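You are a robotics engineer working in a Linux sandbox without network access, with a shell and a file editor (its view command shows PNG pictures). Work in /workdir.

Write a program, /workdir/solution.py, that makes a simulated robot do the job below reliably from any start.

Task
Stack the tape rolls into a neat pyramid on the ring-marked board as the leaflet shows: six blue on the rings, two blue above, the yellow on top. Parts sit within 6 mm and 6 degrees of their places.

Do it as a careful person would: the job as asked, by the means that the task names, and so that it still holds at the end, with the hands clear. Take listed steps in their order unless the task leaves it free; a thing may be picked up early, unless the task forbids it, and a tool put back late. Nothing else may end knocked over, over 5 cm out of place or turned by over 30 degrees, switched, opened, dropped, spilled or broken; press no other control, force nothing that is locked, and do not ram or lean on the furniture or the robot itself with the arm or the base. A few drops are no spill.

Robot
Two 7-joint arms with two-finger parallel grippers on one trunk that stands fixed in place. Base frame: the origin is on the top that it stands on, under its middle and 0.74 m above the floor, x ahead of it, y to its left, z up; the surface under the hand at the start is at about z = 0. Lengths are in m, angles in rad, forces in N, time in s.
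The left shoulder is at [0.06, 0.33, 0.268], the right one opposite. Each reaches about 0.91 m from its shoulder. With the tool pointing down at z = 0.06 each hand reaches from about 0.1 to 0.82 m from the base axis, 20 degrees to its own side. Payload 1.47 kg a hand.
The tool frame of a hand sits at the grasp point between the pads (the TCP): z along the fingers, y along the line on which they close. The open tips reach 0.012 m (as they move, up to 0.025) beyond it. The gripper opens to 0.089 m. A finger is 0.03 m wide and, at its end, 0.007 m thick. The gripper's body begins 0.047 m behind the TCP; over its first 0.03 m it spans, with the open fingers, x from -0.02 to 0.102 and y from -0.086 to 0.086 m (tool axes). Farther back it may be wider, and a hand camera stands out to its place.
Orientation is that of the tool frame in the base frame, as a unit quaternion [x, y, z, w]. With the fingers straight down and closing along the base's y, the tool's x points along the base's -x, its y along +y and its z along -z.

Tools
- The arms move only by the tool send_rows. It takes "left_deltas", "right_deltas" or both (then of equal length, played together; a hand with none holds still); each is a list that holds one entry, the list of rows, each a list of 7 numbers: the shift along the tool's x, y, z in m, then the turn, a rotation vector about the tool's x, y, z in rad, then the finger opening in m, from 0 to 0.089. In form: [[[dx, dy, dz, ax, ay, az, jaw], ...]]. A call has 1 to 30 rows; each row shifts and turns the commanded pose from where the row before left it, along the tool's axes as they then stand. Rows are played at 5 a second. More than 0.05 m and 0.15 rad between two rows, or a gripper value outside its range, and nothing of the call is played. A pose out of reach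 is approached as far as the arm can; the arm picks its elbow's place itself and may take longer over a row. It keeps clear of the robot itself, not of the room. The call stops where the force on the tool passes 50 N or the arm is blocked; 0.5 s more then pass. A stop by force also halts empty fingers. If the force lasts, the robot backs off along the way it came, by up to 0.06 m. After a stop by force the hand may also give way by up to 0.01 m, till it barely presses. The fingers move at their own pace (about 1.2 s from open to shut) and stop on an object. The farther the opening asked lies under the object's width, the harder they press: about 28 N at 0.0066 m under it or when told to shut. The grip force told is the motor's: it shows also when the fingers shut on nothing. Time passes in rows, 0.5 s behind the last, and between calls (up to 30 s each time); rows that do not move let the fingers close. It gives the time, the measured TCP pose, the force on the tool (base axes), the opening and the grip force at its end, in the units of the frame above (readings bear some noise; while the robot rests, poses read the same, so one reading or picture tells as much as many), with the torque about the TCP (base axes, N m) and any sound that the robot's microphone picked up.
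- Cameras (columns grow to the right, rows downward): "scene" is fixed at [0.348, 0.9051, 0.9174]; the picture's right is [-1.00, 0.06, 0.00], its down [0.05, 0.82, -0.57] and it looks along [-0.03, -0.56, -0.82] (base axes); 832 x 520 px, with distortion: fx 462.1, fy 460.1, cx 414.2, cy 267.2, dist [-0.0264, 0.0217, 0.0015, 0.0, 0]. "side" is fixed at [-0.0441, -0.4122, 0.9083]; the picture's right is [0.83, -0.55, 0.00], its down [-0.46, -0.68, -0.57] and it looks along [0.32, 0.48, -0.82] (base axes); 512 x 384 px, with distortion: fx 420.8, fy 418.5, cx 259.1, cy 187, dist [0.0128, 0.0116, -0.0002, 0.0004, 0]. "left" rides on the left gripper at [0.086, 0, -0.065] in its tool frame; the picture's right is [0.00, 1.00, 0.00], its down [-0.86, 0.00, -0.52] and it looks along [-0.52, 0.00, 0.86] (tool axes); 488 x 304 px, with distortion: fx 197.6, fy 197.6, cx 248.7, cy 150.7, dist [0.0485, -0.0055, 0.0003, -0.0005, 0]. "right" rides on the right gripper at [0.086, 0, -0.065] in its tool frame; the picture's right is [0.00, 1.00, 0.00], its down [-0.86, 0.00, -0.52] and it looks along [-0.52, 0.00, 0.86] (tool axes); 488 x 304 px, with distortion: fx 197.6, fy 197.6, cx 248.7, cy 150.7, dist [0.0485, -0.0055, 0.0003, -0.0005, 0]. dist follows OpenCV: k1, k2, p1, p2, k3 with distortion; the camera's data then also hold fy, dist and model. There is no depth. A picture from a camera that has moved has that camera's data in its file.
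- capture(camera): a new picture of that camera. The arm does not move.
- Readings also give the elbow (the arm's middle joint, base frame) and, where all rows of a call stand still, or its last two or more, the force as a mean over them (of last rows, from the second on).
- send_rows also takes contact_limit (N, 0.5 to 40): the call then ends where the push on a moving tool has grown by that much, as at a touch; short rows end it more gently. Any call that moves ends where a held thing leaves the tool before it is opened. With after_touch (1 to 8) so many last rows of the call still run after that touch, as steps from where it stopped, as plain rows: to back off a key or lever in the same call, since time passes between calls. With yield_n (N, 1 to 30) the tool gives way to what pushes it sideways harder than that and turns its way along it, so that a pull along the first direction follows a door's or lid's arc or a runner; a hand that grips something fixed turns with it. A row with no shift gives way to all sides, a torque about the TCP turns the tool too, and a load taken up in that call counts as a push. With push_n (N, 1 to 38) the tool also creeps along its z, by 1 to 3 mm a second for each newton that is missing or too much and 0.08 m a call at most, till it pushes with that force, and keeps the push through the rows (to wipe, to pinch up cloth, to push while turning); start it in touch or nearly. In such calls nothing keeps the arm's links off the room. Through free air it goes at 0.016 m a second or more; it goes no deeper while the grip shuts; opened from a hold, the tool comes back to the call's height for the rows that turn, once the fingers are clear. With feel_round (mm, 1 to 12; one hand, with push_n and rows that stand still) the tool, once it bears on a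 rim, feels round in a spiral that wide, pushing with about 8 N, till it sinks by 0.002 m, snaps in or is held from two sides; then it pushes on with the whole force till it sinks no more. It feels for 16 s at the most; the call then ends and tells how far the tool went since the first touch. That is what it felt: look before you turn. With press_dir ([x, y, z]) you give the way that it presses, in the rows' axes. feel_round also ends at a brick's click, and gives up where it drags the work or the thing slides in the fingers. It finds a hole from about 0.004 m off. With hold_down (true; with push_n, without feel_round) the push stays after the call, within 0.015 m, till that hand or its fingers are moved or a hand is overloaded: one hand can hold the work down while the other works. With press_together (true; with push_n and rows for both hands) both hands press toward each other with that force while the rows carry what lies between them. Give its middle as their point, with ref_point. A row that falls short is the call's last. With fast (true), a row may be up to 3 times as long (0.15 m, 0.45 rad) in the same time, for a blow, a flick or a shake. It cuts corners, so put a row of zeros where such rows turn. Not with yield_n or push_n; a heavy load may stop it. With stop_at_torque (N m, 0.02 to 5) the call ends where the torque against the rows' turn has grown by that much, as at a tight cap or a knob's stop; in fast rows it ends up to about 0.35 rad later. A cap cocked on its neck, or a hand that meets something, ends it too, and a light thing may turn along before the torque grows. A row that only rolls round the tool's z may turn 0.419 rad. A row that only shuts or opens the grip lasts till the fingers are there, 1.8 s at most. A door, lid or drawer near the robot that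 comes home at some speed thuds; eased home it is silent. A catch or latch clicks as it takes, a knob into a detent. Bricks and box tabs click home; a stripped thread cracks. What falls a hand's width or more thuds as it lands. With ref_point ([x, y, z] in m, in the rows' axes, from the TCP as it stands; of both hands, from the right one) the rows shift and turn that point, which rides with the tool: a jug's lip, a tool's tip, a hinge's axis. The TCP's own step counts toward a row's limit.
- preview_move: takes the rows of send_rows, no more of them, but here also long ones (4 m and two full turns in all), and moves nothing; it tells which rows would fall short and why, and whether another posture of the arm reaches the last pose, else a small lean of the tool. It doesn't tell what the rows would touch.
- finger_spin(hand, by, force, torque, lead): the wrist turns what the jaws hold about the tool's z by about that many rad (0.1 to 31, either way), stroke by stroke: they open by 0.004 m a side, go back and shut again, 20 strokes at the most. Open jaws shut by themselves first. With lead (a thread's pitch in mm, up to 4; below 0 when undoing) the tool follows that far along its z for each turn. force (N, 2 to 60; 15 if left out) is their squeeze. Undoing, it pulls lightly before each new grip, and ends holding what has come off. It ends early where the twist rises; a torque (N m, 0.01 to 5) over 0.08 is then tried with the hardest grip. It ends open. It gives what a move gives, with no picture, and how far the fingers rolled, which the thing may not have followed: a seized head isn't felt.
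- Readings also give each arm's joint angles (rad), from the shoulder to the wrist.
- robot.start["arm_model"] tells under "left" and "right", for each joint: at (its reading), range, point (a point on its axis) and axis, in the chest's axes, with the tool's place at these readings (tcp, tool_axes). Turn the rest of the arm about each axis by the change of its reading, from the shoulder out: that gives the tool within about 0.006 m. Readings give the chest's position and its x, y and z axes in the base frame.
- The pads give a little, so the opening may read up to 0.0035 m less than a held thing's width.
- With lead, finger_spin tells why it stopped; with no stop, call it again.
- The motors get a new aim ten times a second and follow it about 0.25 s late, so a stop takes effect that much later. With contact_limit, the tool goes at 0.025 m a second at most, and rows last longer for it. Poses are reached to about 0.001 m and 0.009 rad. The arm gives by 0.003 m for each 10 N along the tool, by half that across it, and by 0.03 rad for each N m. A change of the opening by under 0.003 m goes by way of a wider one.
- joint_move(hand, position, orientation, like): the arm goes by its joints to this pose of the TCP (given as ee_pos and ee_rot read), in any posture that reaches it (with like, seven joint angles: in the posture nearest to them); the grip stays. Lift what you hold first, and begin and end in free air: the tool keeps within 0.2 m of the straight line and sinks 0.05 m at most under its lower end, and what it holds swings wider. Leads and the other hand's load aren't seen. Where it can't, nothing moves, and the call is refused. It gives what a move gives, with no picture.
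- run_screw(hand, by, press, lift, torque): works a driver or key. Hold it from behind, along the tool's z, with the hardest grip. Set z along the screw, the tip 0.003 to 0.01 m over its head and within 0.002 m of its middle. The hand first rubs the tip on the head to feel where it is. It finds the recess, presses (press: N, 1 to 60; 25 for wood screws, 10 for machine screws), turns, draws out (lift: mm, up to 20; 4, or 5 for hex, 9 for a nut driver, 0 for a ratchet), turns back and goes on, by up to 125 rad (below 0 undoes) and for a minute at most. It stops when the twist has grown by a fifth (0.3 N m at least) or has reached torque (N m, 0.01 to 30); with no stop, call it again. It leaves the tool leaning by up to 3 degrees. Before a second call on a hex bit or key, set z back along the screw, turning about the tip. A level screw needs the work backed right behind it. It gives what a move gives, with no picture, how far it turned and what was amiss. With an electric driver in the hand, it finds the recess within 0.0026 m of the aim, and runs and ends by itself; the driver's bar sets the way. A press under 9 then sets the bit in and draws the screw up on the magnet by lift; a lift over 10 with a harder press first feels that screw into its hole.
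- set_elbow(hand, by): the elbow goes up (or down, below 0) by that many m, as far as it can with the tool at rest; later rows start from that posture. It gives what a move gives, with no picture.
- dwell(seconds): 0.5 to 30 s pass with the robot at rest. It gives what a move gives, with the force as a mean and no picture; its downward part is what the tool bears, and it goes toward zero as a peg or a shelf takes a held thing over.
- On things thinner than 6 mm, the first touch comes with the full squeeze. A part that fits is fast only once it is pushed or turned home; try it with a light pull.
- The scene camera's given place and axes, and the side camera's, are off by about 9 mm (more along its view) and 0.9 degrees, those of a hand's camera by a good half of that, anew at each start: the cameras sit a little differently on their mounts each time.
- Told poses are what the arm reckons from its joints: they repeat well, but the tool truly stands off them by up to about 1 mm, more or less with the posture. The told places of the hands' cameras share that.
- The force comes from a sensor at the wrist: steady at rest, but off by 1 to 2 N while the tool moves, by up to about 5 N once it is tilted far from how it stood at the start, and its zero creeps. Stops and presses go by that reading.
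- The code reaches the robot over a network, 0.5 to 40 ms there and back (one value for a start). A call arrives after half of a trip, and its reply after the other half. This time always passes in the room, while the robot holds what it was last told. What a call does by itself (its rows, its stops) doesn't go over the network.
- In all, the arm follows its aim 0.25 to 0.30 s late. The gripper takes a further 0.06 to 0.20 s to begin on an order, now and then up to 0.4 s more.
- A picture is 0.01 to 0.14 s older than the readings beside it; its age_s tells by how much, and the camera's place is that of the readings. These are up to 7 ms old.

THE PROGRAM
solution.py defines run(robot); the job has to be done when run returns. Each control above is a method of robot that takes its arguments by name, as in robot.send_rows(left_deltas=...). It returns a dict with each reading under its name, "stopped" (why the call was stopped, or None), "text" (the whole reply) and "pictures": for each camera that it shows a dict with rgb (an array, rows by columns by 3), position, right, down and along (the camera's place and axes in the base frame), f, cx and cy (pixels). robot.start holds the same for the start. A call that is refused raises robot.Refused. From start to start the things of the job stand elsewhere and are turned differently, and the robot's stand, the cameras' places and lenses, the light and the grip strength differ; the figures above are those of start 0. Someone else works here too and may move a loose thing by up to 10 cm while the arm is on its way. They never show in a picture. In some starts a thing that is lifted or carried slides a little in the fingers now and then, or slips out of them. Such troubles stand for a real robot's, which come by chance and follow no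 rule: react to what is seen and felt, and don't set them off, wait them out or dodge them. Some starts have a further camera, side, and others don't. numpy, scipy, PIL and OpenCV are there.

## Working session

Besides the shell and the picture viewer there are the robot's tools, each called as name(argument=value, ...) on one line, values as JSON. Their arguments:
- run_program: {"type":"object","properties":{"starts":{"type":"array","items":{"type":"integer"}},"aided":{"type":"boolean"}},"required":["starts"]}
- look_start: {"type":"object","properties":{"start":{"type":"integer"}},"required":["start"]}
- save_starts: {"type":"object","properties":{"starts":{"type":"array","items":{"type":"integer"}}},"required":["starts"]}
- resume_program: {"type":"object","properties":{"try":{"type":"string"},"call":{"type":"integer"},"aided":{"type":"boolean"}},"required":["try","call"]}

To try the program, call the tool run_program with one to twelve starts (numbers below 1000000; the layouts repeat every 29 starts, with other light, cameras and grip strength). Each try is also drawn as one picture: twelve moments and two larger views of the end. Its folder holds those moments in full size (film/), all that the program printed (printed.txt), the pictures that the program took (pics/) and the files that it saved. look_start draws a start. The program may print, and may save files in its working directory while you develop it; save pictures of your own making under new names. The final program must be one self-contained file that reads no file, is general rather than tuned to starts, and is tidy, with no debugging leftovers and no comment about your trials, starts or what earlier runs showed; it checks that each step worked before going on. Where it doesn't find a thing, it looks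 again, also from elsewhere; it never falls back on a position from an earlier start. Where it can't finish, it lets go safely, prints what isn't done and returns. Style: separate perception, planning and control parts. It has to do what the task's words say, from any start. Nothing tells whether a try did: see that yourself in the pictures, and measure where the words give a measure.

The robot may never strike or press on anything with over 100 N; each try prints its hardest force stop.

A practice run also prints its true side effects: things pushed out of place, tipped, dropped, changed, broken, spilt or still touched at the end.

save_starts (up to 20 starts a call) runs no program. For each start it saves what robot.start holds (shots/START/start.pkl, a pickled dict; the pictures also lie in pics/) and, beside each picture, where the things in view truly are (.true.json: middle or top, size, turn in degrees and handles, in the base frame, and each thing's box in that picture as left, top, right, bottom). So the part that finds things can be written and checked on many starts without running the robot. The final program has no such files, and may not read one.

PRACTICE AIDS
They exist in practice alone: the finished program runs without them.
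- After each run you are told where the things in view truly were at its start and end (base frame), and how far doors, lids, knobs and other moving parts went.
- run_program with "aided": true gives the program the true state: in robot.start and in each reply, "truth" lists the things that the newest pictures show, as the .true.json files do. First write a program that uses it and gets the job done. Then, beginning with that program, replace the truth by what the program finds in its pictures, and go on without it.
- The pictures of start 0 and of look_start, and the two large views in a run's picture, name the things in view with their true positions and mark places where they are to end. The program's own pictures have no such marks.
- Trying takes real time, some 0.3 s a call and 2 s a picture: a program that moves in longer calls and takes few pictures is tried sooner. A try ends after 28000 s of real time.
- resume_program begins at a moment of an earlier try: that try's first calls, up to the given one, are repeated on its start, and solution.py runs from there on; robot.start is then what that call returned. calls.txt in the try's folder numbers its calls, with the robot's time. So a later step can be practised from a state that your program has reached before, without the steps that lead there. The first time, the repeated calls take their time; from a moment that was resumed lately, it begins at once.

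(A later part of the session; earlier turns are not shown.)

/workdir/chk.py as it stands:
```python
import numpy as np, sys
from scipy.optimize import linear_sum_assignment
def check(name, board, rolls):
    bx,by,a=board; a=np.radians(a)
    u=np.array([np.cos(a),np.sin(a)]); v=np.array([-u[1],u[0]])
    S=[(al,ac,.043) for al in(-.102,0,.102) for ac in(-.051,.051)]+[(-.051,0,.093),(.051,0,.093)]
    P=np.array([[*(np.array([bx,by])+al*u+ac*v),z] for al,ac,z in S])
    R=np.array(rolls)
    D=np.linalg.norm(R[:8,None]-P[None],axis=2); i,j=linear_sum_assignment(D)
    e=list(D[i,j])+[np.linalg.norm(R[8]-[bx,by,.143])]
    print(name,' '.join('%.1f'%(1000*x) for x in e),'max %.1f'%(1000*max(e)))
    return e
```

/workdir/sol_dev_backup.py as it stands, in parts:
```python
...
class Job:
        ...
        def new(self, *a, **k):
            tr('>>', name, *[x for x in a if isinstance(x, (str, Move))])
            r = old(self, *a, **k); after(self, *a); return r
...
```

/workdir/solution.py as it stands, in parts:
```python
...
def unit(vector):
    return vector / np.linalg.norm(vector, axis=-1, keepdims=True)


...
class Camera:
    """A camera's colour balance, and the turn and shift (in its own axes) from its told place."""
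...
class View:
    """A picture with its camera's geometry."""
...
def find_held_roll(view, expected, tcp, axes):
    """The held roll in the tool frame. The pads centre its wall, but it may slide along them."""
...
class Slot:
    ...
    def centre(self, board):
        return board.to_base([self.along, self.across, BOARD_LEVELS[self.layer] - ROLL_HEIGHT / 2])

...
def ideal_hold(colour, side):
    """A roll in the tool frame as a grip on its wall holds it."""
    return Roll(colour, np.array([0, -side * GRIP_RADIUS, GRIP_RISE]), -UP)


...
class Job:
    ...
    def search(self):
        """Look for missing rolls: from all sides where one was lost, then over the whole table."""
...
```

```bash
cd /workdir && cat > chk27.py <<'EOF'
from chk import *
T={
77012:((.347,.012,-91),[(.348,.062,.093),(.297,.012,.043),(.298,.113,.043),(.294,-.092,.043),(.399,.009,.043),(.347,-.041,.093),(.402,.111,.043),(.395,-.093,.043),(.347,.01,.143)]),
77013:((.319,.119,167),[(.271,.131,.093),(.308,.07,.043),(.23,.192,.043),(.207,.093,.043),(.43,.148,.043),(.369,.109,.093),(.331,.169,.043),(.407,.047,.043),(.319,.12,.143)]),
77014:((.337,.15,-90),[(.335,.203,.093),(.288,.049,.043),(.284,.253,.043),(.337,.101,.093),(.387,.152,.043),(.286,.152,.043),(.386,.255,.043),(.389,.05,.043),(.336,.152,.143)]),
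77015:((.321,.168,-179),[(.273,.168,.093),(.219,.218,.043),(.322,.219,.043),(.221,.117,.043),(.374,.169,.093),(.424,.119,.043),(.425,.222,.043),(.323,.118,.043),(.323,.169,.143)]),
77016:((.355,.2,-90),[(.355,.25,.093),(.305,.198,.043),(.302,.301,.043),(.305,.098,.043),(.406,.2,.043),(.356,.148,.093),(.407,.301,.043),(.406,.098,.043),(.355,.2,.143)]),
77017:((.331,.192,179),[(.279,.195,.093),(.23,.247,.043),(.331,.244,.043),(.227,.145,.043),(.381,.192,.093),(.43,.14,.043),(.433,.243,.043),(.33,.143,.043),(.33,.193,.143)]),
77018:((.401,.16,-89),[(.401,.211,.093),(.453,.162,.043),(.351,.16,.043),(.352,.057,.043),(.451,.264,.043),(.454,.059,.043),(.35,.262,.043),(.402,.111,.093),(.4,.161,.143)]),
77019:((.329,.198,-12),[(.341,.247,.043),(.219,.168,.043),(.281,.209,.093),(.321,.149,.043),(.38,.187,.093),(.24,.269,.043),(.44,.226,.043),(.419,.128,.043),(.33,.198,.143)]),
77020:((.329,.256,-11),[(.279,.266,.093),(.379,.247,.093),(.239,.326,.043),(.218,.225,.043),(.439,.288,.043),(.419,.187,.043),(.34,.306,.043),(.318,.205,.043),(.329,.256,.143)]),
77021:((.355,.25,-90),[(.354,.302,.093),(.302,.251,.043),(.302,.354,.043),(.302,.148,.043),(.406,.25,.043),(.353,.199,.093),(.404,.353,.043),(.406,.148,.043),(.353,.25,.143)]),
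77022:((.355,.25,-90),[(.354,.302,.093),(.304,.251,.043),(.303,.352,.043),(.305,.148,.043),(.407,.251,.043),(.355,.2,.093),(.406,.353,.043),(.406,.149,.043),(.355,.25,.143)]),
77023:((.322,.219,-90),[(.322,.269,.093),(.271,.218,.043),(.27,.321,.043),(.321,.167,.093),(.373,.219,.043),(.27,.117,.043),(.372,.32,.043),(.372,.116,.043),(.322,.219,.143)]),
77024:((.31,.207,-93),[(.312,.257,.093),(.254,.106,.043),(.263,.311,.043),(.307,.155,.093),(.361,.204,.043),(.258,.208,.043),(.364,.305,.043),(.355,.103,.043),(.309,.206,.143)]),
77025:((.314,.246,-90),[(.265,.246,.043),(.265,.143,.043),(.264,.349,.043),(.316,.195,.093),(.315,.297,.093),(.367,.245,.043),(.365,.348,.043),(.366,.145,.043),(.316,.246,.143)]),
77026:((.38,.212,-87),[(.38,.264,.093),(.336,.109,.043),(.325,.312,.043),(.383,.162,.093),(.432,.215,.043),(.329,.211,.043),(.427,.317,.043),(.437,.113,.043),(.381,.212,.143)]),
77027:((.345,.204,-98),[(.352,.256,.093),(.338,.154,.093),(.306,.313,.043),(.281,.11,.043),(.396,.198,.043),(.294,.211,.043),(.407,.3,.043),(.382,.097,.043),(.347,.204,.143)]),
77028:((.355,.25,-90),[(.354,.302,.093),(.303,.148,.043),(.303,.351,.043),(.354,.199,.093),(.406,.25,.043),(.304,.249,.043),(.406,.352,.043),(.405,.148,.043),(.355,.251,.143)]),
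}
E=np.concatenate([check(k,*v) for k,v in T.items()]); print('rms',np.sqrt((E**2).mean())*1000,'max',E.max()*1000)
EOF
python chk27.py; sed -n 329,358p src/e_job.py; md5sum solution.py runs/028_start77028/solution.py; grep -n "open(\|np.load\|pickle\|imwrite\|\.save\|truth" solution.py; grep -ni "start [0-9]\|trial\|debug\|earlier run" solution.py; ls runs/028_start77025/pics | grep png | tr '\n' ' '
```

```text
77012 1.0 1.3 1.9 2.9 2.3 2.2 3.1 2.4 2.0 max 3.1
77013 1.8 0.8 1.1 1.4 2.3 1.5 0.6 0.6 1.0 max 2.3
77014 2.8 2.2 2.2 2.0 2.2 2.0 3.6 2.2 2.2 max 3.6
77015 3.1 1.2 1.9 2.1 2.0 0.2 3.2 1.5 2.2 max 3.2
77016 1.0 2.2 2.2 1.0 0.0 1.4 1.4 0.0 0.0 max 2.2
77017 2.3 2.2 1.3 2.5 1.3 2.2 2.0 2.0 1.4 max 2.5
77018 0.9 1.5 1.3 0.2 1.4 0.2 2.0 2.0 1.4 max 2.0
77019 1.7 1.4 1.9 2.7 1.2 0.2 0.9 1.4 1.0 max 2.7
77020 0.3 0.7 0.6 1.2 1.4 0.7 1.3 1.6 0.0 max 1.6
77021 1.4 2.2 2.8 2.0 0.0 2.0 2.2 0.0 2.0 max 2.8
77022 1.4 1.0 1.0 1.0 1.4 1.0 1.0 1.0 0.0 max 1.4
77023 1.0 1.0 1.0 1.4 0.0 1.0 1.4 1.4 0.0 max 1.4
77024 1.1 1.8 1.5 1.1 0.3 2.0 2.6 0.8 1.4 max 2.6
77025 2.0 2.2 1.4 2.0 1.0 2.2 0.0 1.4 2.0 max 2.2
77026 2.9 2.2 1.5 1.0 1.1 1.7 1.5 0.8 1.0 max 2.9
77027 1.5 0.5 2.8 0.7 1.2 0.5 3.4 1.3 2.0 max 3.4
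77028 1.4 1.0 1.4 1.0 0.0 1.0 0.0 1.0 1.0 max 1.4
rms 1.6500857946600573 max 3.6055512754639927
    def measure_held(self, arm, view):
        roll = find_held_roll(view, arm.held, arm.pose[:3], tool_axes(arm.pose))
        if roll is None:
            print("The held roll's rim doesn't show; going by the grip and by touch.")
        else:
            arm.held = roll

    def place(self, move):
        arm, world = self.arms[move.hand], self.world
        for _ in range(3):
            centre = move.slot.centre(world.board) if move.slot else move.spot
            poses, costs = set_downs(world, arm.hand, arm.held, centre, world.rolls)
            pose = self.travel(arm, ranked(arm.hand, poses, costs, arm.aim), PLACE_HOVER * UP)
            view = self.look(arm)
            self.measure_held(arm, view)
            if move.slot is None or self.board_unmoved(view):
                break
            before = world.board
            self.confirm_board(arm)
            if world.board is before:
                pose = self.travel(arm, [pose], PLACE_HOVER * UP)
                break
        else:
            raise Mishap("the board keeps moving")
        if move.slot and world.in_the_way(move.slot):
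            raise Mishap("another roll is in the way")
        self.set_down(arm, centre, pose[3], 0.002 if move.slot else 0.008)
        if move.slot:
            world.tries[move.slot] += 1

6d25b13cb098d3001aa4e000cd4d4b53  solution.py
6d25b13cb098d3001aa4e000cd4d4b53  runs/028_start77028/solution.py
000_left.png 000_right.png 000_scene.png 000_side.png 009_left.png 012_left.png 016_left.png 019_left.png 023_left.png 027_left.png 030_left.png 034_left.png 037_left.png 041_left.png 044_left.png 052_right.png 055_right.png 059_right.png 062_right.png 066_right.png 070_right.png 073_right.png 077_right.png 080_right.png 085_right.png 094_right.png 098_right.png 101_right.png 110_left.png 119_left.png 122_left.png 126_left.png 129_left.png 137_left.png 141_left.png 144_left.png 149_left.png 158_left.png 162_left.png 165_left.png 168_left.png 176_left.png 180_left.png 183_left.png 186_left.png 194_left.png 197_left.png 200_left.png 204_left.png 207_left.png 210_left.png 218_left.png 221_left.png 225_left.png 228_left.png 235_left.png 239_left.png 242_left.png 245_left.png 248_left.png 256_left.png 259_left.png 263_left.png 266_left.png 
```

View /workdir/runs/028_start77025/film.png

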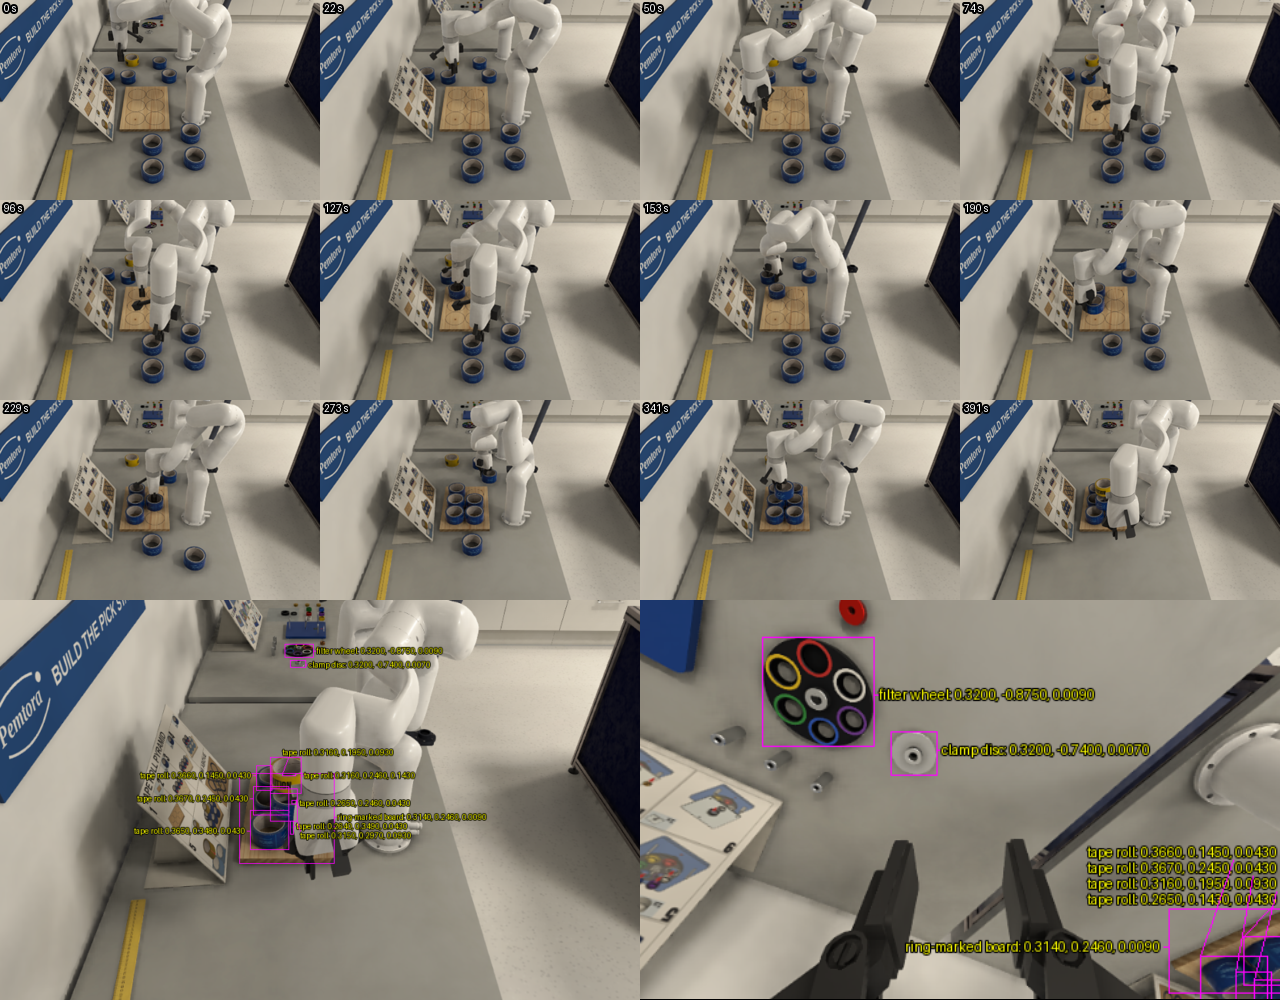

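```bash
cd /workdir && python -c "
from PIL import Image, ImageDraw
n=['168','176','180','183','186','194','197','200','204']
W=Image.new('RGB',(488*3,304*3))
for i,k in enumerate(n):
    im=Image.open(f'runs/028_start77025/pics/{k}_left.png').convert('RGB'); ImageDraw.Draw(im).text((4,4),k,fill=(255,0,0)); W.paste(im,(488*(i%3),304*(i//3)))
W.save('view/held77025.png')"
```

```text
(no output)
```

View /workdir/view/held77025.png

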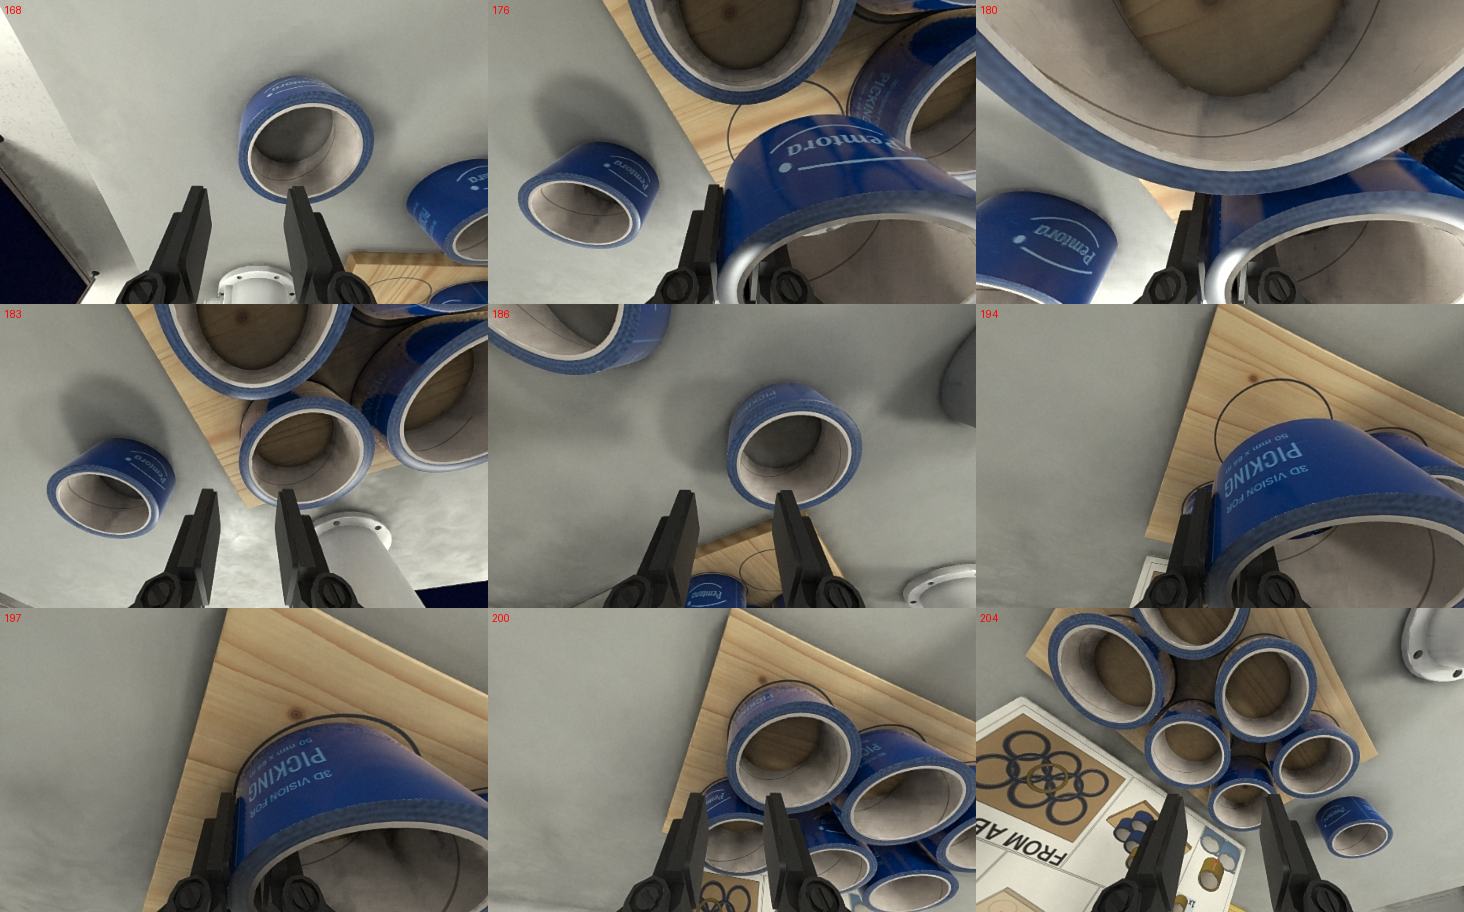

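```bash
cd /workdir && grep -n "def find_held_roll" -A32 src/b_see.py; grep -n "^class View" -A32 src/b_see.py; sed -n 313,328p src/e_job.py; sed -n 359,372p src/e_job.py; cat runs/028_start77025/pics/176_left.json | head -c 900; echo; sed -n 1,400p runs/028_start77025/calls.txt | sed -n 140,165p | tr '\n' ';'
```

```text
447:def find_held_roll(view, expected, tcp, axes):
448-    """The held roll in the tool frame. The pads centre its wall, but it may slide along them."""
449-    colour = expected.colour
450-    centres = at_height(expected.centre, 0) + np.arange(-0.001, 0.042, 0.001)[:, None] * UP
451-    outward = spokes(UP, RIM_SAMPLES)
452-    rims = centres[:, None] - UP * ROLL_HEIGHT / 2
453-    core, tape = (tcp + (rims + (CORE_RADIUS + side * 0.0012) * outward) @ axes.T
454-                  for side in (-1, 1))
455-    rise = view.sample(view.tape[colour], tape) - view.sample(view.tape[colour], core)
456-    rise = np.clip(rise / (0.3 * view.sample(view.grey, core) + 5), 0, 1)
457-    untinted = WARMTH_SIGN[colour] * view.sample(view.warmth, core) < LEAST_TINT[colour]
458-    votes = np.convolve(np.nansum(untinted * rise, axis=1) / RIM_SAMPLES, [0.25, 0.5, 0.25], "same")
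459-    return replace(expected, centre=centres[votes.argmax()]) if votes.max() > 0.14 else None
460-
461-
462-# ---- board ---------------------------------------------------------------------------
463-
464-def ring_samples():
465-    """Points and outward normals of the rings in the board's frame, away from where they meet."""
466-    angles = np.radians([quarter + part for quarter in (0, 90, 180, 270)
467-                         for part in range(21, 70, 6)])
468-    centres = np.repeat(at_height(RINGS, BOARD_TOP), len(angles), axis=0)
469-    normals = np.tile(direction(angles), (len(RINGS), 1))
470-    return centres + RING_RADIUS * normals, normals
471-
472-
473-def outline_samples(spacing):
474-    """Points and outward normals of the board's upper edge in the board's frame."""
475-    points, normals = [], []
476-    for axis, side in itertools.product((0, 1), (-1, 1)):
477-        half = BOARD_HALF[1 - axis] - 0.012
478-        for along in np.linspace(-half, half, round(2 * half / spacing)):
479-            normals.append(side * np.eye(3)[axis])
34:class View:
35-    """A picture with its camera's geometry."""
36-
37-    def __init__(self, picture, camera):
38-        rgb = np.asarray(picture["rgb"], dtype=np.float32) * camera.gains
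39-        red, blue = rgb[..., 0], rgb[..., 2]
40-        self.grey = rgb.mean(axis=2)
41-        self.warmth = (red - blue) / (red + blue + 30)
42-        self.coolness = blue - red
43-        self.tape = {"blue": blue - 1.4 * red, "yellow": red - 1.4 * blue}
44-        self.focal = np.array([picture["f"], picture.get("fy", picture["f"])])
45-        self.middle = np.array([picture["cx"], picture["cy"]])
46-        self.distortion = np.asarray(picture.get("dist", np.zeros(5)), dtype=float)
47-        self.told_position = np.asarray(picture["position"], dtype=float)
48-        self.told_axes = np.column_stack([picture[key] for key in ("right", "down", "along")])
49-        self.set_mount(camera.mount)
50-
51-    def mounted(self, mount):
52-        return self.told_position + self.told_axes @ mount[3:], self.told_axes @ turn(mount[:3])
53-
54-    def set_mount(self, mount):
55-        self.position, self.axes = self.mounted(mount)
56-
57-    def rays(self, points):
58-        """Directions to the points, in the camera's axes."""
59-        return unit((points - self.position) @ self.axes)
60-
61-    def pixel_rays(self, pixels):
62-        """Directions through the pixels, in the camera's axes."""
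63-        bent = (pixels.reshape(-1, 1, 2) - self.middle) / self.focal
64-        return unit(at_height(cv2.undistortPoints(bent, np.eye(3), self.distortion)[:, 0], 1.0))
65-
66-    def project(self, points):
    def pick(self, move):
        arm, roll = self.use(move.hand), move.roll
        grasp = self.approach(arm, roll, move.side)
        arm.jaw = OPEN_JAW + 0.01 * roll.tilt
        arm.move(shifted(grasp, 0.7 * HOVER * roll.axis))
        touched = arm.feel_toward(grasp)
        if not touched:
            arm.set_jaw(0.0)
        if touched or not WALL_OPENING[0] < arm.opening < WALL_OPENING[1]:
            arm.set_jaw(OPEN_JAW)
            arm.move(shifted(grasp, HOVER * roll.axis))
            raise Mishap(f"the fingers missed the {roll.colour} roll's wall")
        self.world.forget(roll)
        arm.held = ideal_hold(roll.colour, move.side)
        arm.move(shifted(grasp, HOVER * UP))

    def set_down(self, arm, centre, yaw, tolerance):
        """Lower the roll till it stands at the point, let go, and measure where it stays."""
        for _ in range(5):
            pose = setting_poses(arm.hand, arm.held, centre, [yaw])[0]
            arm.move(np.r_[pose[:2], max(arm.aim[2], pose[2] + 0.004), pose[3:]])
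            arm.feel_toward(shifted(pose, -0.008 * UP))
            self.measure_held(arm, self.capture(arm.hand))
            roll = arm.to_base(arm.held)
            standing = abs(roll.centre[2] - centre[2]) < 0.003 + tolerance
            if standing and level_distance(roll.centre, centre) < tolerance:
                break
            arm.move(shifted(arm.aim, 0.008 * UP))
        else:
            arm.feel_toward(shifted(arm.aim, -0.016 * UP))
{"position": [0.3602, 0.353, 0.1855], "right": [-0.3791, -0.9254, 0.0008], "down": [-0.792, 0.3249, 0.5168], "along": [-0.4785, 0.1953, -0.8561], "f": 197.6, "cx": 248.7, "cy": 150.7, "fy": 197.6, "dist": [0.0485, -0.0055, 0.0003, -0.0005, 0], "model": "radial", "age_s": 0.017}
140 237.8 s send_rows;141 237.8 s capture;142 239.5 s send_rows;143 242.4 s send_rows;144 244.0 s send_rows;145 246.2 s send_rows;146 246.2 s preview_move;147 252.2 s send_rows;148 252.2 s capture;149 254.1 s send_rows;150 257.8 s send_rows;151 257.8 s capture;152 259.2 s send_rows;153 261.1 s send_rows;154 261.1 s capture;155 261.6 s preview_move;156 266.3 s send_rows;157 266.3 s capture;158 268.0 s send_rows;159 271.1 s send_rows;160 272.7 s send_rows;161 274.8 s send_rows;162 274.8 s preview_move;163 277.8 s send_rows;164 277.8 s capture;165 279.6 s send_rows;
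```

```bash
cd /workdir && grep -n "^class Camera" -A16 solution.py; grep -n "def ideal_hold" -A6 solution.py; cat > slides.py <<'EOF'
import glob, json, re, numpy as np, solution as S
from PIL import Image
from multiprocessing import Pool
def load(p):
    d=json.load(open(p[:-4]+'.json')); d['rgb']=np.asarray(Image.open(p).convert('RGB')); return d
def one(run):
    cams={h:S.Camera(load(f'{run}/pics/000_{h}.png')) for h in('left','right')}
    out=[]
    for p in sorted(glob.glob(run+'/pics/*.png')):
        m=re.search(r'(\d+)_(left|right)\.png',p)
        if not m or int(m[1])==0: continue
        d=load(p); v=S.View(d,cams[m[2]])
        loc=np.column_stack([[0,1,0],S.unit(np.array([-.857,0,-.516])),S.unit(np.array([-.516,0,.857]))])
        ax=v.told_axes@loc.T; tcp=v.told_position-ax@np.array([.086,0,-.065])
        # fingers shut: middle of the bottom strip between the open fingers is not background
        best=None
        for c in('blue','yellow'):
            for side in(-1,1):
                e=S.ideal_hold(c,side); r=S.find_held_roll(v,e,tcp,ax)
                if r is not None: best=(c,side,round(1000*(r.centre[2]-e.centre[2])))
        if best: out.append((int(m[1]),m[2][0],best[2],round(tcp[2],3)))
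    return run,out
if __name__=='__main__':
    with Pool(4) as P:
        for run,out in P.map(one,sorted(glob.glob('runs/02[678]_start*'))):
            print(run[-5:],' '.join(f'{h}{s:+d}' for n,h,s,z in out))
EOF
python slides.py
```

```text
161:class Camera:
162-    """A camera's colour balance, and the turn and shift (in its own axes) from its told place."""
163-
164-    def __init__(self, picture):
165-        """The picture should show mostly the grey table."""
166-        rgb = np.asarray(picture["rgb"], dtype=float).reshape(-1, 3)[::7] + 1
167-        rgb = rgb[rgb.mean(axis=1) > np.percentile(rgb.mean(axis=1), 25) - 1]
168-        casts = np.log(rgb[:, 0] / rgb[:, 2])
169-        likely = np.arange(-0.3, 0.3, 0.01)
170-        usual = max(likely, key=lambda cast: (np.abs(casts - cast) < 0.04).sum())
171-        grey = np.median(rgb[np.argsort(np.abs(casts - usual))[:len(rgb) // 5]], axis=0)
172-        self.gains = (grey.mean() / grey).astype(np.float32)
173-        self.mount = np.zeros(6)
174-
175-
176-class View:
177-    """A picture with its camera's geometry."""
1036:def ideal_hold(colour, side):
1037-    """A roll in the tool frame as a grip on its wall holds it."""
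1038-    return Roll(colour, np.array([0, -side * GRIP_RADIUS, GRIP_RISE]), -UP)
1039-
1040-
1041-def setting_poses(hand, held, centre, yaws):
1042-    """Upright poses that hold the roll with its middle at this point, one for each yaw."""
77000 l+13 l-7 l+13 l+4 l+26 r+3 r+31 r+8 r+8 r+31 l+20 l+20 l-9 r-8 r-1 r+0 l+6 l-4 l+21 l+30 l+16 l+25 l+31 l+22 l+22 l+21 l+15 l+19 l+30 l+22 l-3 l+25 l+15 l-3 l+23 l+17 l+29 l+22 l+13 l+6 l+14 l-2 l+5 r+2 r+2
77001 l+17 l+8 l+6 l+22 l+19 r-9 r+17 r+28 r+6 r+27 l+12 l+27 l-1 l+17 l+8 l-4 l-3 l+10 l+0 l+0 l+16 l+31 l+11 r+10 r+24 r+8 r+26 r+20 r+6 r+9 r+28 r+25 r+8 l+30 l+4 l+13 l+7 l+7 r+5 r+5
77002 l+17 l-3 l+9 l+4 l+9 l+24 r+11 r+16 r+13 r+8 r+10 r+31 r+7 r+7 r+28 r+28 r+5 l+25 l+5 l+4 l+10 l+9 l+9 l+22 r+27 r+28 r+17 l+7 l+3 l+5 l+7 l+10 l+2 l+2 l+27 l+25 l+15 l+2 l+31 l+5 l+6 l+31 l+12 r+5 r+5
77003 l+18 l+12 l-5 l+10 l-6 r+16 r+11 r+13 r+7 r+6 r+31 l-5 l+31 l+11 l+23 l+3 l+24 l+7 l+31 l+9 l+10 l+31 l+16 l+28 l+14 l+4 l+31 l+30 l+23 l+31 l+7 l+10 l+4 l+4 l+6 l+19
77004 l+24 l+26 l+17 l+2 l+28 l-9 r+4 r+13 r+5 r+10 r+13 r+31 r+27 r+22 r+25 r+8 r+13 r+28 r+21 r+17 r+22 r+22 r+28 l+15 l+17 l+21 l+14 l+31 l+29 l+22 l+7 l-2 l-3 l+7 l+28 l+8 l+31 l+31 r+3 r-3 r+31 r+23 r+17 r+23 r+0 r+0 r+28
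77005 l+23 l+14 l+4 l+1 l+10 l+31 l-9 l+21 l+24 r+5 r+12 r+24 r+8 r+10 r+25 r+10 r+22 r+29 r+9 l+7 l+26 l+25 l+15 l+7 l+28 l+27 l+20 l+7 l+24 l+13 l+8 l-3 l+4 l+25 l+7 l+25 l+30 l+31 l+22 l+22 l+30 l+27 l+8 l+29 l+20 l+7 l+5 l+5 l+9 l+7 l+4
77006 l+14 l+11 l+8 l+14 l+14 r+27 r+9 r+27 r+14 r+3 r+27 r+20 r+24 r+12 l+5 l+29 l+27 l+3 l+13 l+13 l+13 l+11 l+9 l+11 l+9 l+11 r+21 r-1 r-2 r+30 l+31 l+17 l+24 l-6 l+29 l+2 l+6 l+6 l+11 l+11
77007 l+29 l+10 l+3 l+17 r+10 r+27 r-4 r+17 r+4 r+21 r+11 r+4 r+30 r+30 r+6 l+14 l+7 l+2 l+10 l+7 l+31 l+1 l+13 l+11 l+8 l+27 l+5 l-7 l+7 l+21 l+5 l+7 l+22 l+15 l-3 l+2 l+3 l+29 l+2 l+18 l+3 l+7 l+18
77008 l+4 l+10 l+19 l-6 l-6 l+16 l+22 r+28 r+9 r-6 r+9 r+19 r+22 r+30 r+28 l-1 l-6 l+31 l+0 l+0 l+4 l+5 l+4 l+5 l+21 l+23 l+16 l+2 l-3 l+30 l+9 l+24 l+30 l+28 l+1 l+25 l+31 l+14 l+7 r+31 r+31 r+30 l+24
77009 l+6 l+5 l+9 l+8 l+30 l+11 l+10 l+31 r+5 r+19 r+18 r-3 r+25 r+26 r+8 r+12 r+20 r+21 l-6 l+25 l+10 l+12 l+27 l+3 l+20 r+30 r+29 r+29 r+12 r+22 r+22 r+29 r+20 r+22 r-2 l+23 l+5 l+28 l+31 l+13 l+12 l+31 l+14 r+4 r+5 r+24
77010 l+6 l+22 l+18 l-1 l+13 r+15 r+9 r+9 r+1 r+17 r-9 l+6 l+6 r+15 r-2 r+11 l+29 l+31 l+31 r+28 r+18 r+15 r+3 r+3 r+3 r-5 r+24 r+31 r+23 r+24 r+24 r+22 r+30 r-2 r+26 r+24 r+1 r+1 r+26 r-2
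77011 l+7 l+14 l+2 l+13 l+5 l+10 r+16 r+23 r+12 r+31 r+15 r+14 r+6 r+6 r+4 r+8 r+31 r+14 l-6 l+17 l+22 l+23 l+13 l+24 l+29 l+14 l+24 l+24 l+28 l+6 l+31 l+3 l+31 l+23 l+11 l-1 l-1 l-3 l+3 l+24 l-2 l-2 l+10
77012 l+17 l+31 l+11 l+16 l+12 l-2 r+1 r+14 r+4 r-8 r+30 r+24 l+7 l+5 l+4 l+9 r+29 r+31 l+28 l+25 r+31 r+27 r+14 r+15 r+30 r+30 r+20 l+28 l+27 l+31 r-8 r+31 r+29 r+20 r+29 r-3 r+31 r-2 r-2
77013 l+10 l+4 l+18 l+5 l+31 l+14 l+26 l+0 r+13 r+14 r+25 r+9 r+29 l+5 l+10 l+10 l+3 l+31 l+11 l+5 l+4 l+4 l+23 l-4 l+8 l-7 l+28 r+13 r+18 r+23 r+4 r+31 r+31 r+12 r+19 l-2 l+10 l+3 l+17 l-1 l+19 l+5 l+21 l+14 r-5 r+15 r+30
77014 l+12 l+19 l+6 l+23 l+20 r+28 r+23 r+7 r+16 r+22 l+11 l+29 l-3 r-9 r+8 r+7 r+25 l+24 l+25 l+26 l+6 l+4 l+22 r+15 r-5 r-5 r-2 r+11 r+12 r-5 r+31 l+15 l+26 l+31 l+24 l+24 l+16 l+8 r+9 r+9 r+7
77015 l+11 l-2 l+21 l+13 l+13 r+27 r+17 r+10 r+25 r+2 r+4 l+25 l+29 l-7 l+29 l+9 r+31 r-2 r+30 r+19 r+17 r+22 r+22 r+31 r+2 r+22 r+23 r+11 l+2 l+2 l+25 l+2 l+1 l+23 l+16 l+31 l+23 l+2 l+29 l+24 l+29 l+31 l+4 r+31 r-3 r+31 l+12
77016 l-3 l+7 l+4 l+3 l+9 l-5 l+26 r+22 r+7 r-7 r+11 r+14 r+7 r+15 r+31 r+9 r+16 r+4 r+6 l+11 l+12 l+9 l+8 l+5 l+5 l+4 l+9 l+4 l+30 l+25 l+25 l+27 r+31 r+0 r+26 r+4 l+25 l+7 l+3 l+26 l+25 l+15 l+20 l+20 l+28 r+1 r+1
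77017 l+20 l+18 l+15 l+7 l+31 l+10 l+5 l+20 r+9 r+20 r+12 r+1 r+31 r+31 r+14 r-1 r-1 l+25 l+25 l+6 l+25 l-3 l+21 r+1 r-1 r+30 r-1 r+24 r+27 r+27 r+7 l-3 l+24 l+24 l+0 l+31 l+30 l+19 l+24 l+19 l+14 l+21 l+19 r-1 r+13 r+26
77018 l+19 l+8 l+12 l+8 l+25 l-2 r+10 r+13 r+2 r+16 r+31 r+5 r+5 r+11 r+28 r+30 r+5 l+9 l+5 l+19 l+6 l+31 l+29 l+14 l+30 l+4 l+31 l+2 l-6 l+7 l-1 l+28 r+11 r+28 r+26 l+11 l+6 r+1 r+1 l+12
77019 l+5 l+10 l+28 l+10 l+26 l+4 l+9 r+11 r+27 r+6 r+30 r+10 r+10 r-2 r+29 l+22 l+22 l+26 l+4 l+29 l-7 l+21 r-2 r+30 r-2 r+31 r+30 r+30 r+16 r+30 l+24 l+20 l+27 l+26 l-2 l+23 l+0 l+27 r-1 r-1
77020 l+11 l+25 l+12 l+27 l+13 r+4 r+24 r+3 r+26 r+5 l+12 l+29 l+12 l-2 l+20 l+9 l-1 l+12 l+9 r+11 r+24 r+25 r+25 r+29 r+28 l+5 l-1 l+30 l+31 l+31 l+3 l-2 l+30 l+9 l+31 l+29 l+25 l+2 l+30
77021 l+19 l+7 l+5 l+17 l+8 l-2 l+6 r+18 r+16 r-4 r-5 r+9 r+8 r+30 r+15 r+21 r-2 r+13 l+8 l+1 l+29 l+6 l+28 l+27 l+8 l+4 l+27 l+15 l+3 l+31 l+17 l-2 l+17 l+2 l+31 l+11 l+30 l+23 l+29 l+14 l+29 l+30 l+30 l+2 l+27
77022 l+17 l+7 l+15 l+6 r+16 r+9 r+2 r+16 r+4 r+27 r+25 r+31 r+10 l-1 l+31 l+0 l+31 l+25 l+31 l+13 l+6 l+19 r+0 r+0 r+7 l+31 l+5 l+25 l+1 l+13 l-2 l+18 l+24 r+0 r+1 r+31
77023 l+19 l+6 l-6 r+3 r+3 r-6 r+16 r+4 r-1 r+29 r+27 r+0 r+9 l-1 l+31 l+25 l+10 l+17 l+25 l-4 l+31 l+3 l+29 l+14 l+26 l+6 l+30 l+18 l+14 l+27 l+13 l+29 l+26 l+28 l+19 l+24 l+24 l+6 r+0 r+0
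77024 l+24 l+15 l+1 l-9 l+5 r+7 r+0 r+3 r+22 r+28 l+8 l+0 l+29 r-5 r+24 r+25 r+31 l+31 l+31 l+13 l+19 l+6 l+20 l+31 l+16 l+9 l-1 l+24 l+31 l+27 l+23 l+0 l+2 l+0 l+23 r+8 r-2 r-2
77025 l+27 l+9 l+5 l+17 r+12 r+21 r-5 r-2 r+6 r+22 r+9 r+28 r+23 r+31 r+10 l+4 l-4 l-4 l+12 l+31 l+18 l+4 l+25 l+31 l+4 l+30 l-1 l+19 l+19 l+6 l+9 l+29 l+14 l+31 l-7 l+26 l-4 l-4
77026 l+8 l+17 l+10 l-5 l+7 l+6 l-1 l+21 r+7 r-2 r+4 r-2 r+27 r+30 r+31 l+31 l+2 l+29 l+16 l+7 l+3 l+27 l+16 l+29 l+14 l+6 l+31 l+30 l+29 l+28 l+15 l+27 l+3 l+3 l+4 l+13 l+13 l+2 l+28 r-5 r-5 r+15
77027 l+14 l+15 l+10 l+12 l+27 r+14 r+21 r+4 r-1 r+19 r+22 r-8 r+24 l+17 l+6 l+4 l+2 l+30 r+6 r+1 r+25 r+8 r+31 r+25 r+22 r+24 r+12 r+20 r-1 l+8 l+27 l+29 l+6 l+0 l+4 l+4 l+6 l+25 l+27 r+4 r+4
77028 l+17 l+7 l-6 l+7 l+27 l-7 r+11 r+9 r-9 r+7 r+4 r-3 r+14 r+30 r+3 r+17 l-2 l+28 l+3 l+7 l-1 l+27 l+30 l+18 l+21 l+12 l+10 l+0 l+15 l+0 l+20 l-2 l+17 l+22 l+17 l+21 l+9 l-1 l-1 l+4
```

```bash
cd /workdir && grep -n "^HOVER\|^PLACE_HOVER\|^GRIP_RISE" solution.py; cat > slides.py <<'EOF'
import glob, json, re, numpy as np, solution as S
loc=np.column_stack([[0,1,0],S.unit(np.array([-.857,0,-.516])),S.unit(np.array([-.516,0,.857]))])
for run in sorted(glob.glob('runs/02[678]_start*')):
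    L=[]
    for p in sorted(glob.glob(run+'/pics/*.json')):
        m=re.search(r'(\d+)_(left|right)\.json',p)
        if not m or int(m[1])==0: continue
        d=json.load(open(p)); ax=np.column_stack([d[k] for k in('right','down','along')])@loc.T
        L.append((m[2],np.array(d['position'])-ax@np.array([.086,0,-.065])))
    out=[]
    for (h,a),(g,b) in zip(L,L[1:]):
        if h==g and np.linalg.norm((a-b)[:2])<.006 and abs(b[2]-a[2]-S.HOVER)<.006:
            z=a[2]-S.GRIP_RISE-.043; out.append(1000*(z-.05*round(z/.05)))
    print(run[-5:],len(out),' '.join('%+.0f'%s for s in out))
EOF
python slides.py
```

```text
794:GRIP_RISE = 0.009               # from a roll's middle up to the TCP
795:HOVER = 0.085
796:PLACE_HOVER = 0.07
77000 10 -0 +0 -0 -0 +0 +1 +0 +1 +1 +0
77001 10 -1 +1 +1 -0 -2 -0 +0 -0 +7 +8
77002 9 +0 +0 +1 +1 +1 -1 -1 -0 +0
77003 9 -1 -0 +1 -1 +0 -1 -0 -1 -0
77004 9 +0 +0 +0 +1 +0 -1 -1 +1 +1
77005 10 +0 -0 -0 +0 -1 -1 -2 +0 -0 -0
77006 9 -0 -6 -1 -5 -3 +0 -6 -5 -0
77007 9 -1 +0 +1 +1 -1 -1 -1 +0 -0
77008 9 +1 +2 -1 -0 -1 -1 -1 +0 -0
77009 9 +0 +9 +1 +2 +1 +1 +0 -1 +6
77010 9 -1 +2 -0 +3 +6 -0 +0 +1 +5
77011 9 -0 +1 -1 -0 -0 -0 +1 +0 -1
77012 9 -0 +0 +0 +1 +1 -0 +1 +0 +1
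77013 9 +1 +5 +0 +1 +1 +1 +1 -1 +0
77014 9 +1 +1 +1 +2 -1 +0 -1 -0 -0
77015 9 +0 +1 +0 +1 +1 +0 +0 +0 +0
77016 9 +1 +0 -0 +2 -0 +0 +3 -0 +1
77017 9 +1 +0 -1 +0 +1 +0 +1 -1 +0
77018 9 +8 +1 -0 -0 -1 +1 +1 +1 -1
77019 9 -0 +0 +6 -1 +0 +5 +1 +0 +1
77020 9 -0 +8 +1 +0 +2 -0 -1 -1 +0
77021 9 +1 -0 +0 -1 -1 -1 +1 +0 +0
77022 9 -0 +0 +1 -0 +8 +0 -0 -1 +1
77023 10 +1 -0 -0 +0 -1 -0 +0 -0 +0 +1
77024 9 -1 +1 +1 +1 +0 -1 +0 +1 +1
77025 9 +1 +5 +0 -0 -1 +0 -0 -0 +5
77026 9 +0 -0 +1 -1 -0 +0 +0 -0 +1
77027 9 +3 -1 +2 +7 +0 +6 +4 +0 +8
77028 9 -1 +0 -1 +1 +7 +1 +1 -1 -0
```

```bash
cd /workdir && grep -n "def feel_toward" -A22 src/d_ctrl.py; grep -n "^TOUCH" src/*.py; cat > s6.py <<'EOF'
import glob, json, re, numpy as np, solution as S
from PIL import Image, ImageDraw
loc=np.column_stack([[0,1,0],S.unit(np.array([-.857,0,-.516])),S.unit(np.array([-.516,0,.857]))])
run='runs/026_start77006'; L=[]
for p in sorted(glob.glob(run+'/pics/*.json')):
    m=re.search(r'(\d+)_(left|right)\.json',p)
    if not m or int(m[1])==0: continue
    d=json.load(open(p)); ax=np.column_stack([d[k] for k in('right','down','along')])@loc.T
    L.append((m[2],np.array(d['position'])-ax@np.array([.086,0,-.065]),p[:-5]+'.png'))
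sel=[]
for i in range(1,len(L)-1):
    (h,a,p),(g,b,_)=L[i],L[i+1]
    if h==g and np.linalg.norm((a-b)[:2])<.006 and abs(b[2]-a[2]-S.HOVER)<.006:
        print(h,p[-13:],a.round(4),'hover',L[i-1][1].round(4)); sel.append((L[i-1][2],p))
W=Image.new('RGB',(488*3,304*2))
for i,k in enumerate([0,1,3]):
    for j in(0,1):
        im=Image.open(sel[k][j]).convert('RGB'); ImageDraw.Draw(im).text((4,4),sel[k][j][-13:],fill=(255,0,0)); W.paste(im,(488*i,304*j))
W.save('view/held77006.png')
EOF
python s6.py
```

```text
82:    def feel_toward(self, pose):
83-        """Go slowly and straight; True if the hand or its roll touched something on the way."""
84-        count = int(np.clip(np.ceil(gap(self.aim, pose) / FINE_STEP), 1, ROW_LIMIT))
85-        return not self.send(np.linspace(self.aim, pose, count + 1)[1:], contact_limit=TOUCH_FORCE)
86-
87-    def wound_up(self):
88-        """Whether the shoulder has turned so far that it may not follow the next rows."""
89-        return abs(self.joints[0]) > 2.75
90-
91-    def raise_elbow(self):
92-        """Return to the plain posture if the elbow has swung aside; the hand needs free air."""
93-        if abs(self.joints[2]) < 0.6:
94-            return
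95-        sense = WRIST_SENSE[self.hand]
96-        plain = [-sense * outward(self.hand, self.pose), -0.3, 0.0, 2.2, 0.0, 1.3,
97-                 sense * (winding(self.hand, self.pose) - np.pi)]
98-        quaternion = Rotation.from_matrix(tool_axes(self.pose)).as_quat()
99-        try:
100-            self.read(self.robot.set_elbow(hand=self.hand, by=0.3))
101-            self.read(self.robot.joint_move(hand=self.hand, position=self.pose[:3].tolist(),
102-                                            orientation=quaternion.tolist(),
103-                                            like=[float(angle) for angle in plain]))
104-        except self.robot.Refused as refusal:
src/d_ctrl.py:9:TOUCH_FORCE = 4.0
right 097_right.png [0.3697 0.1298 0.0517] hover [0.3696 0.1292 0.1226]
left /123_left.png [0.3678 0.2705 0.0458] hover [0.3673 0.2706 0.1161]
left /142_left.png [0.3861 0.391  0.0512] hover [0.3856 0.3909 0.1161]
left /160_left.png [0.3047 0.293  0.047 ] hover [0.305  0.2933 0.1165]
left /178_left.png [0.3162 0.3928 0.0493] hover [0.3157 0.3924 0.1161]
right 200_right.png [0.2666 0.1291 0.0524] hover [0.2657 0.1288 0.1221]
left /224_left.png [0.3621 0.2612 0.0965] hover [0.3622 0.2621 0.1674]
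left /241_left.png [0.3453 0.1597 0.0968] hover [0.3438 0.16   0.1664]
left /262_left.png [0.313  0.2552 0.1519] hover [0.313  0.2552 0.2158]
```

View /workdir/view/held77006.png

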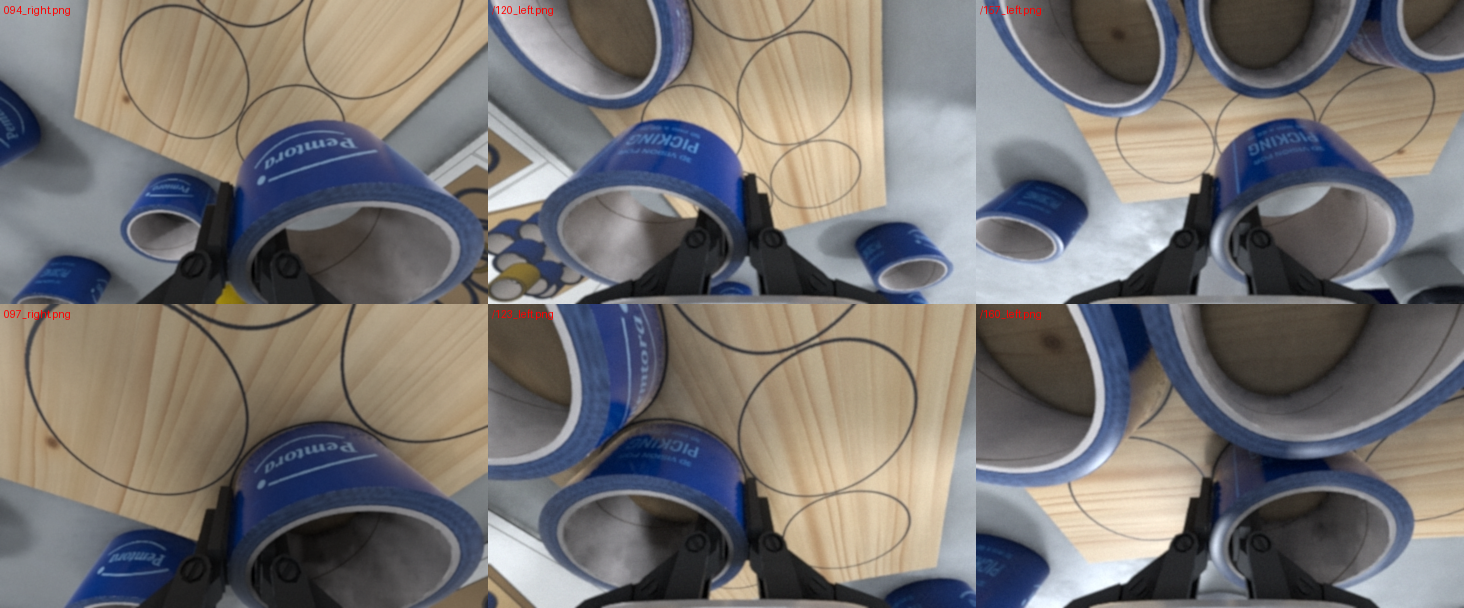

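```bash
cd /workdir && cat > slides.py <<'EOF'
import glob, json, re, numpy as np, solution as S
n=0; top=0
for run in sorted(glob.glob('runs/02[678]_start*')):
    L=[]
    for p in sorted(glob.glob(run+'/pics/*.json')):
        m=re.search(r'(\d+)_(left|right)\.json',p)
        if m and int(m[1]): L.append((m[2],np.array(json.load(open(p))['position'])))
    out=[]
    for i in range(1,len(L)-1):
        (h,a),(g,b)=L[i],L[i+1]
        if h==g and np.linalg.norm((a-b)[:2])<.006 and abs(b[2]-a[2]-S.HOVER)<.006:
            k=i-1
            while L[k][1][2]-a[2]<.03: k-=1
            out.append(1000*(a[2]-L[k][1][2]+S.PLACE_HOVER))
    n+=max(out)>=4; top=max(top,max(out))
    print(run[-5:],' '.join('%+.0f'%s for s in out))
print(n,top)
EOF
python slides.py; md5sum solution.py
```

```text
77000 -0 +0 -1 -0 -0 +2 +0 +0 +2 +1
77001 -1 +1 +1 -1 -1 -1 -0 -0 +7 +8
77002 +1 -0 +1 +2 +1 -1 -1 +0 -0
77003 -1 +1 +1 -0 +1 -1 -0 -0 -1
77004 +2 +0 -0 +1 +1 +1 +0 +0 +3
77005 +0 +0 +2 +0 -0 -0 -1 +1 +1 -2
77006 -1 -0 +5 +1 +3 +0 -0 +0 +6
77007 -0 +1 +2 +1 -1 -1 -1 -0 -1
77008 +0 +2 +1 -1 -1 -0 -0 +1 -2
77009 +1 +10 +1 +2 +1 +1 +0 +0 +5
77010 +1 +2 -0 +4 +6 -0 -0 +0 +5
77011 +1 +1 -0 +1 -0 +0 +1 +1 +0
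77012 -0 +0 +0 +1 +0 +2 +1 +0 +3
77013 +2 +5 +0 +1 +0 +0 -0 +0 -0
77014 +1 +2 +1 +3 -0 +0 -1 +0 +1
77015 -68 +3 +0 +1 +1 +2 -0 +0 +1
77016 +2 +0 -0 +3 +1 -1 +4 -0 +1
77017 +0 +1 -1 +0 +1 +1 +1 -0 +1
77018 +7 +1 -1 -2 -0 +0 +0 +1 -1
77019 +1 -0 +7 +0 +0 +6 +1 +0 -1
77020 -1 +8 +0 +2 +1 -0 -0 +1 +0
77021 +1 -0 +0 -1 -1 -0 +1 +0 +1
77022 +1 +0 +2 +1 +9 +0 +0 -2 +1
77023 -0 +0 +1 -1 -1 -0 +0 -0 +1 +0
77024 -1 -0 +0 +1 -0 -1 +1 +0 +1
77025 +1 +5 +1 +0 +0 -0 +1 +1 +6
77026 +1 -0 +2 -1 +1 +1 +0 +0 +1
77027 +4 -1 +2 +6 +1 +8 +5 +1 +7
77028 +1 +1 -1 +1 +7 +2 +1 -0 +1
12 9.599999999999998
6d25b13cb098d3001aa4e000cd4d4b53  solution.py
```

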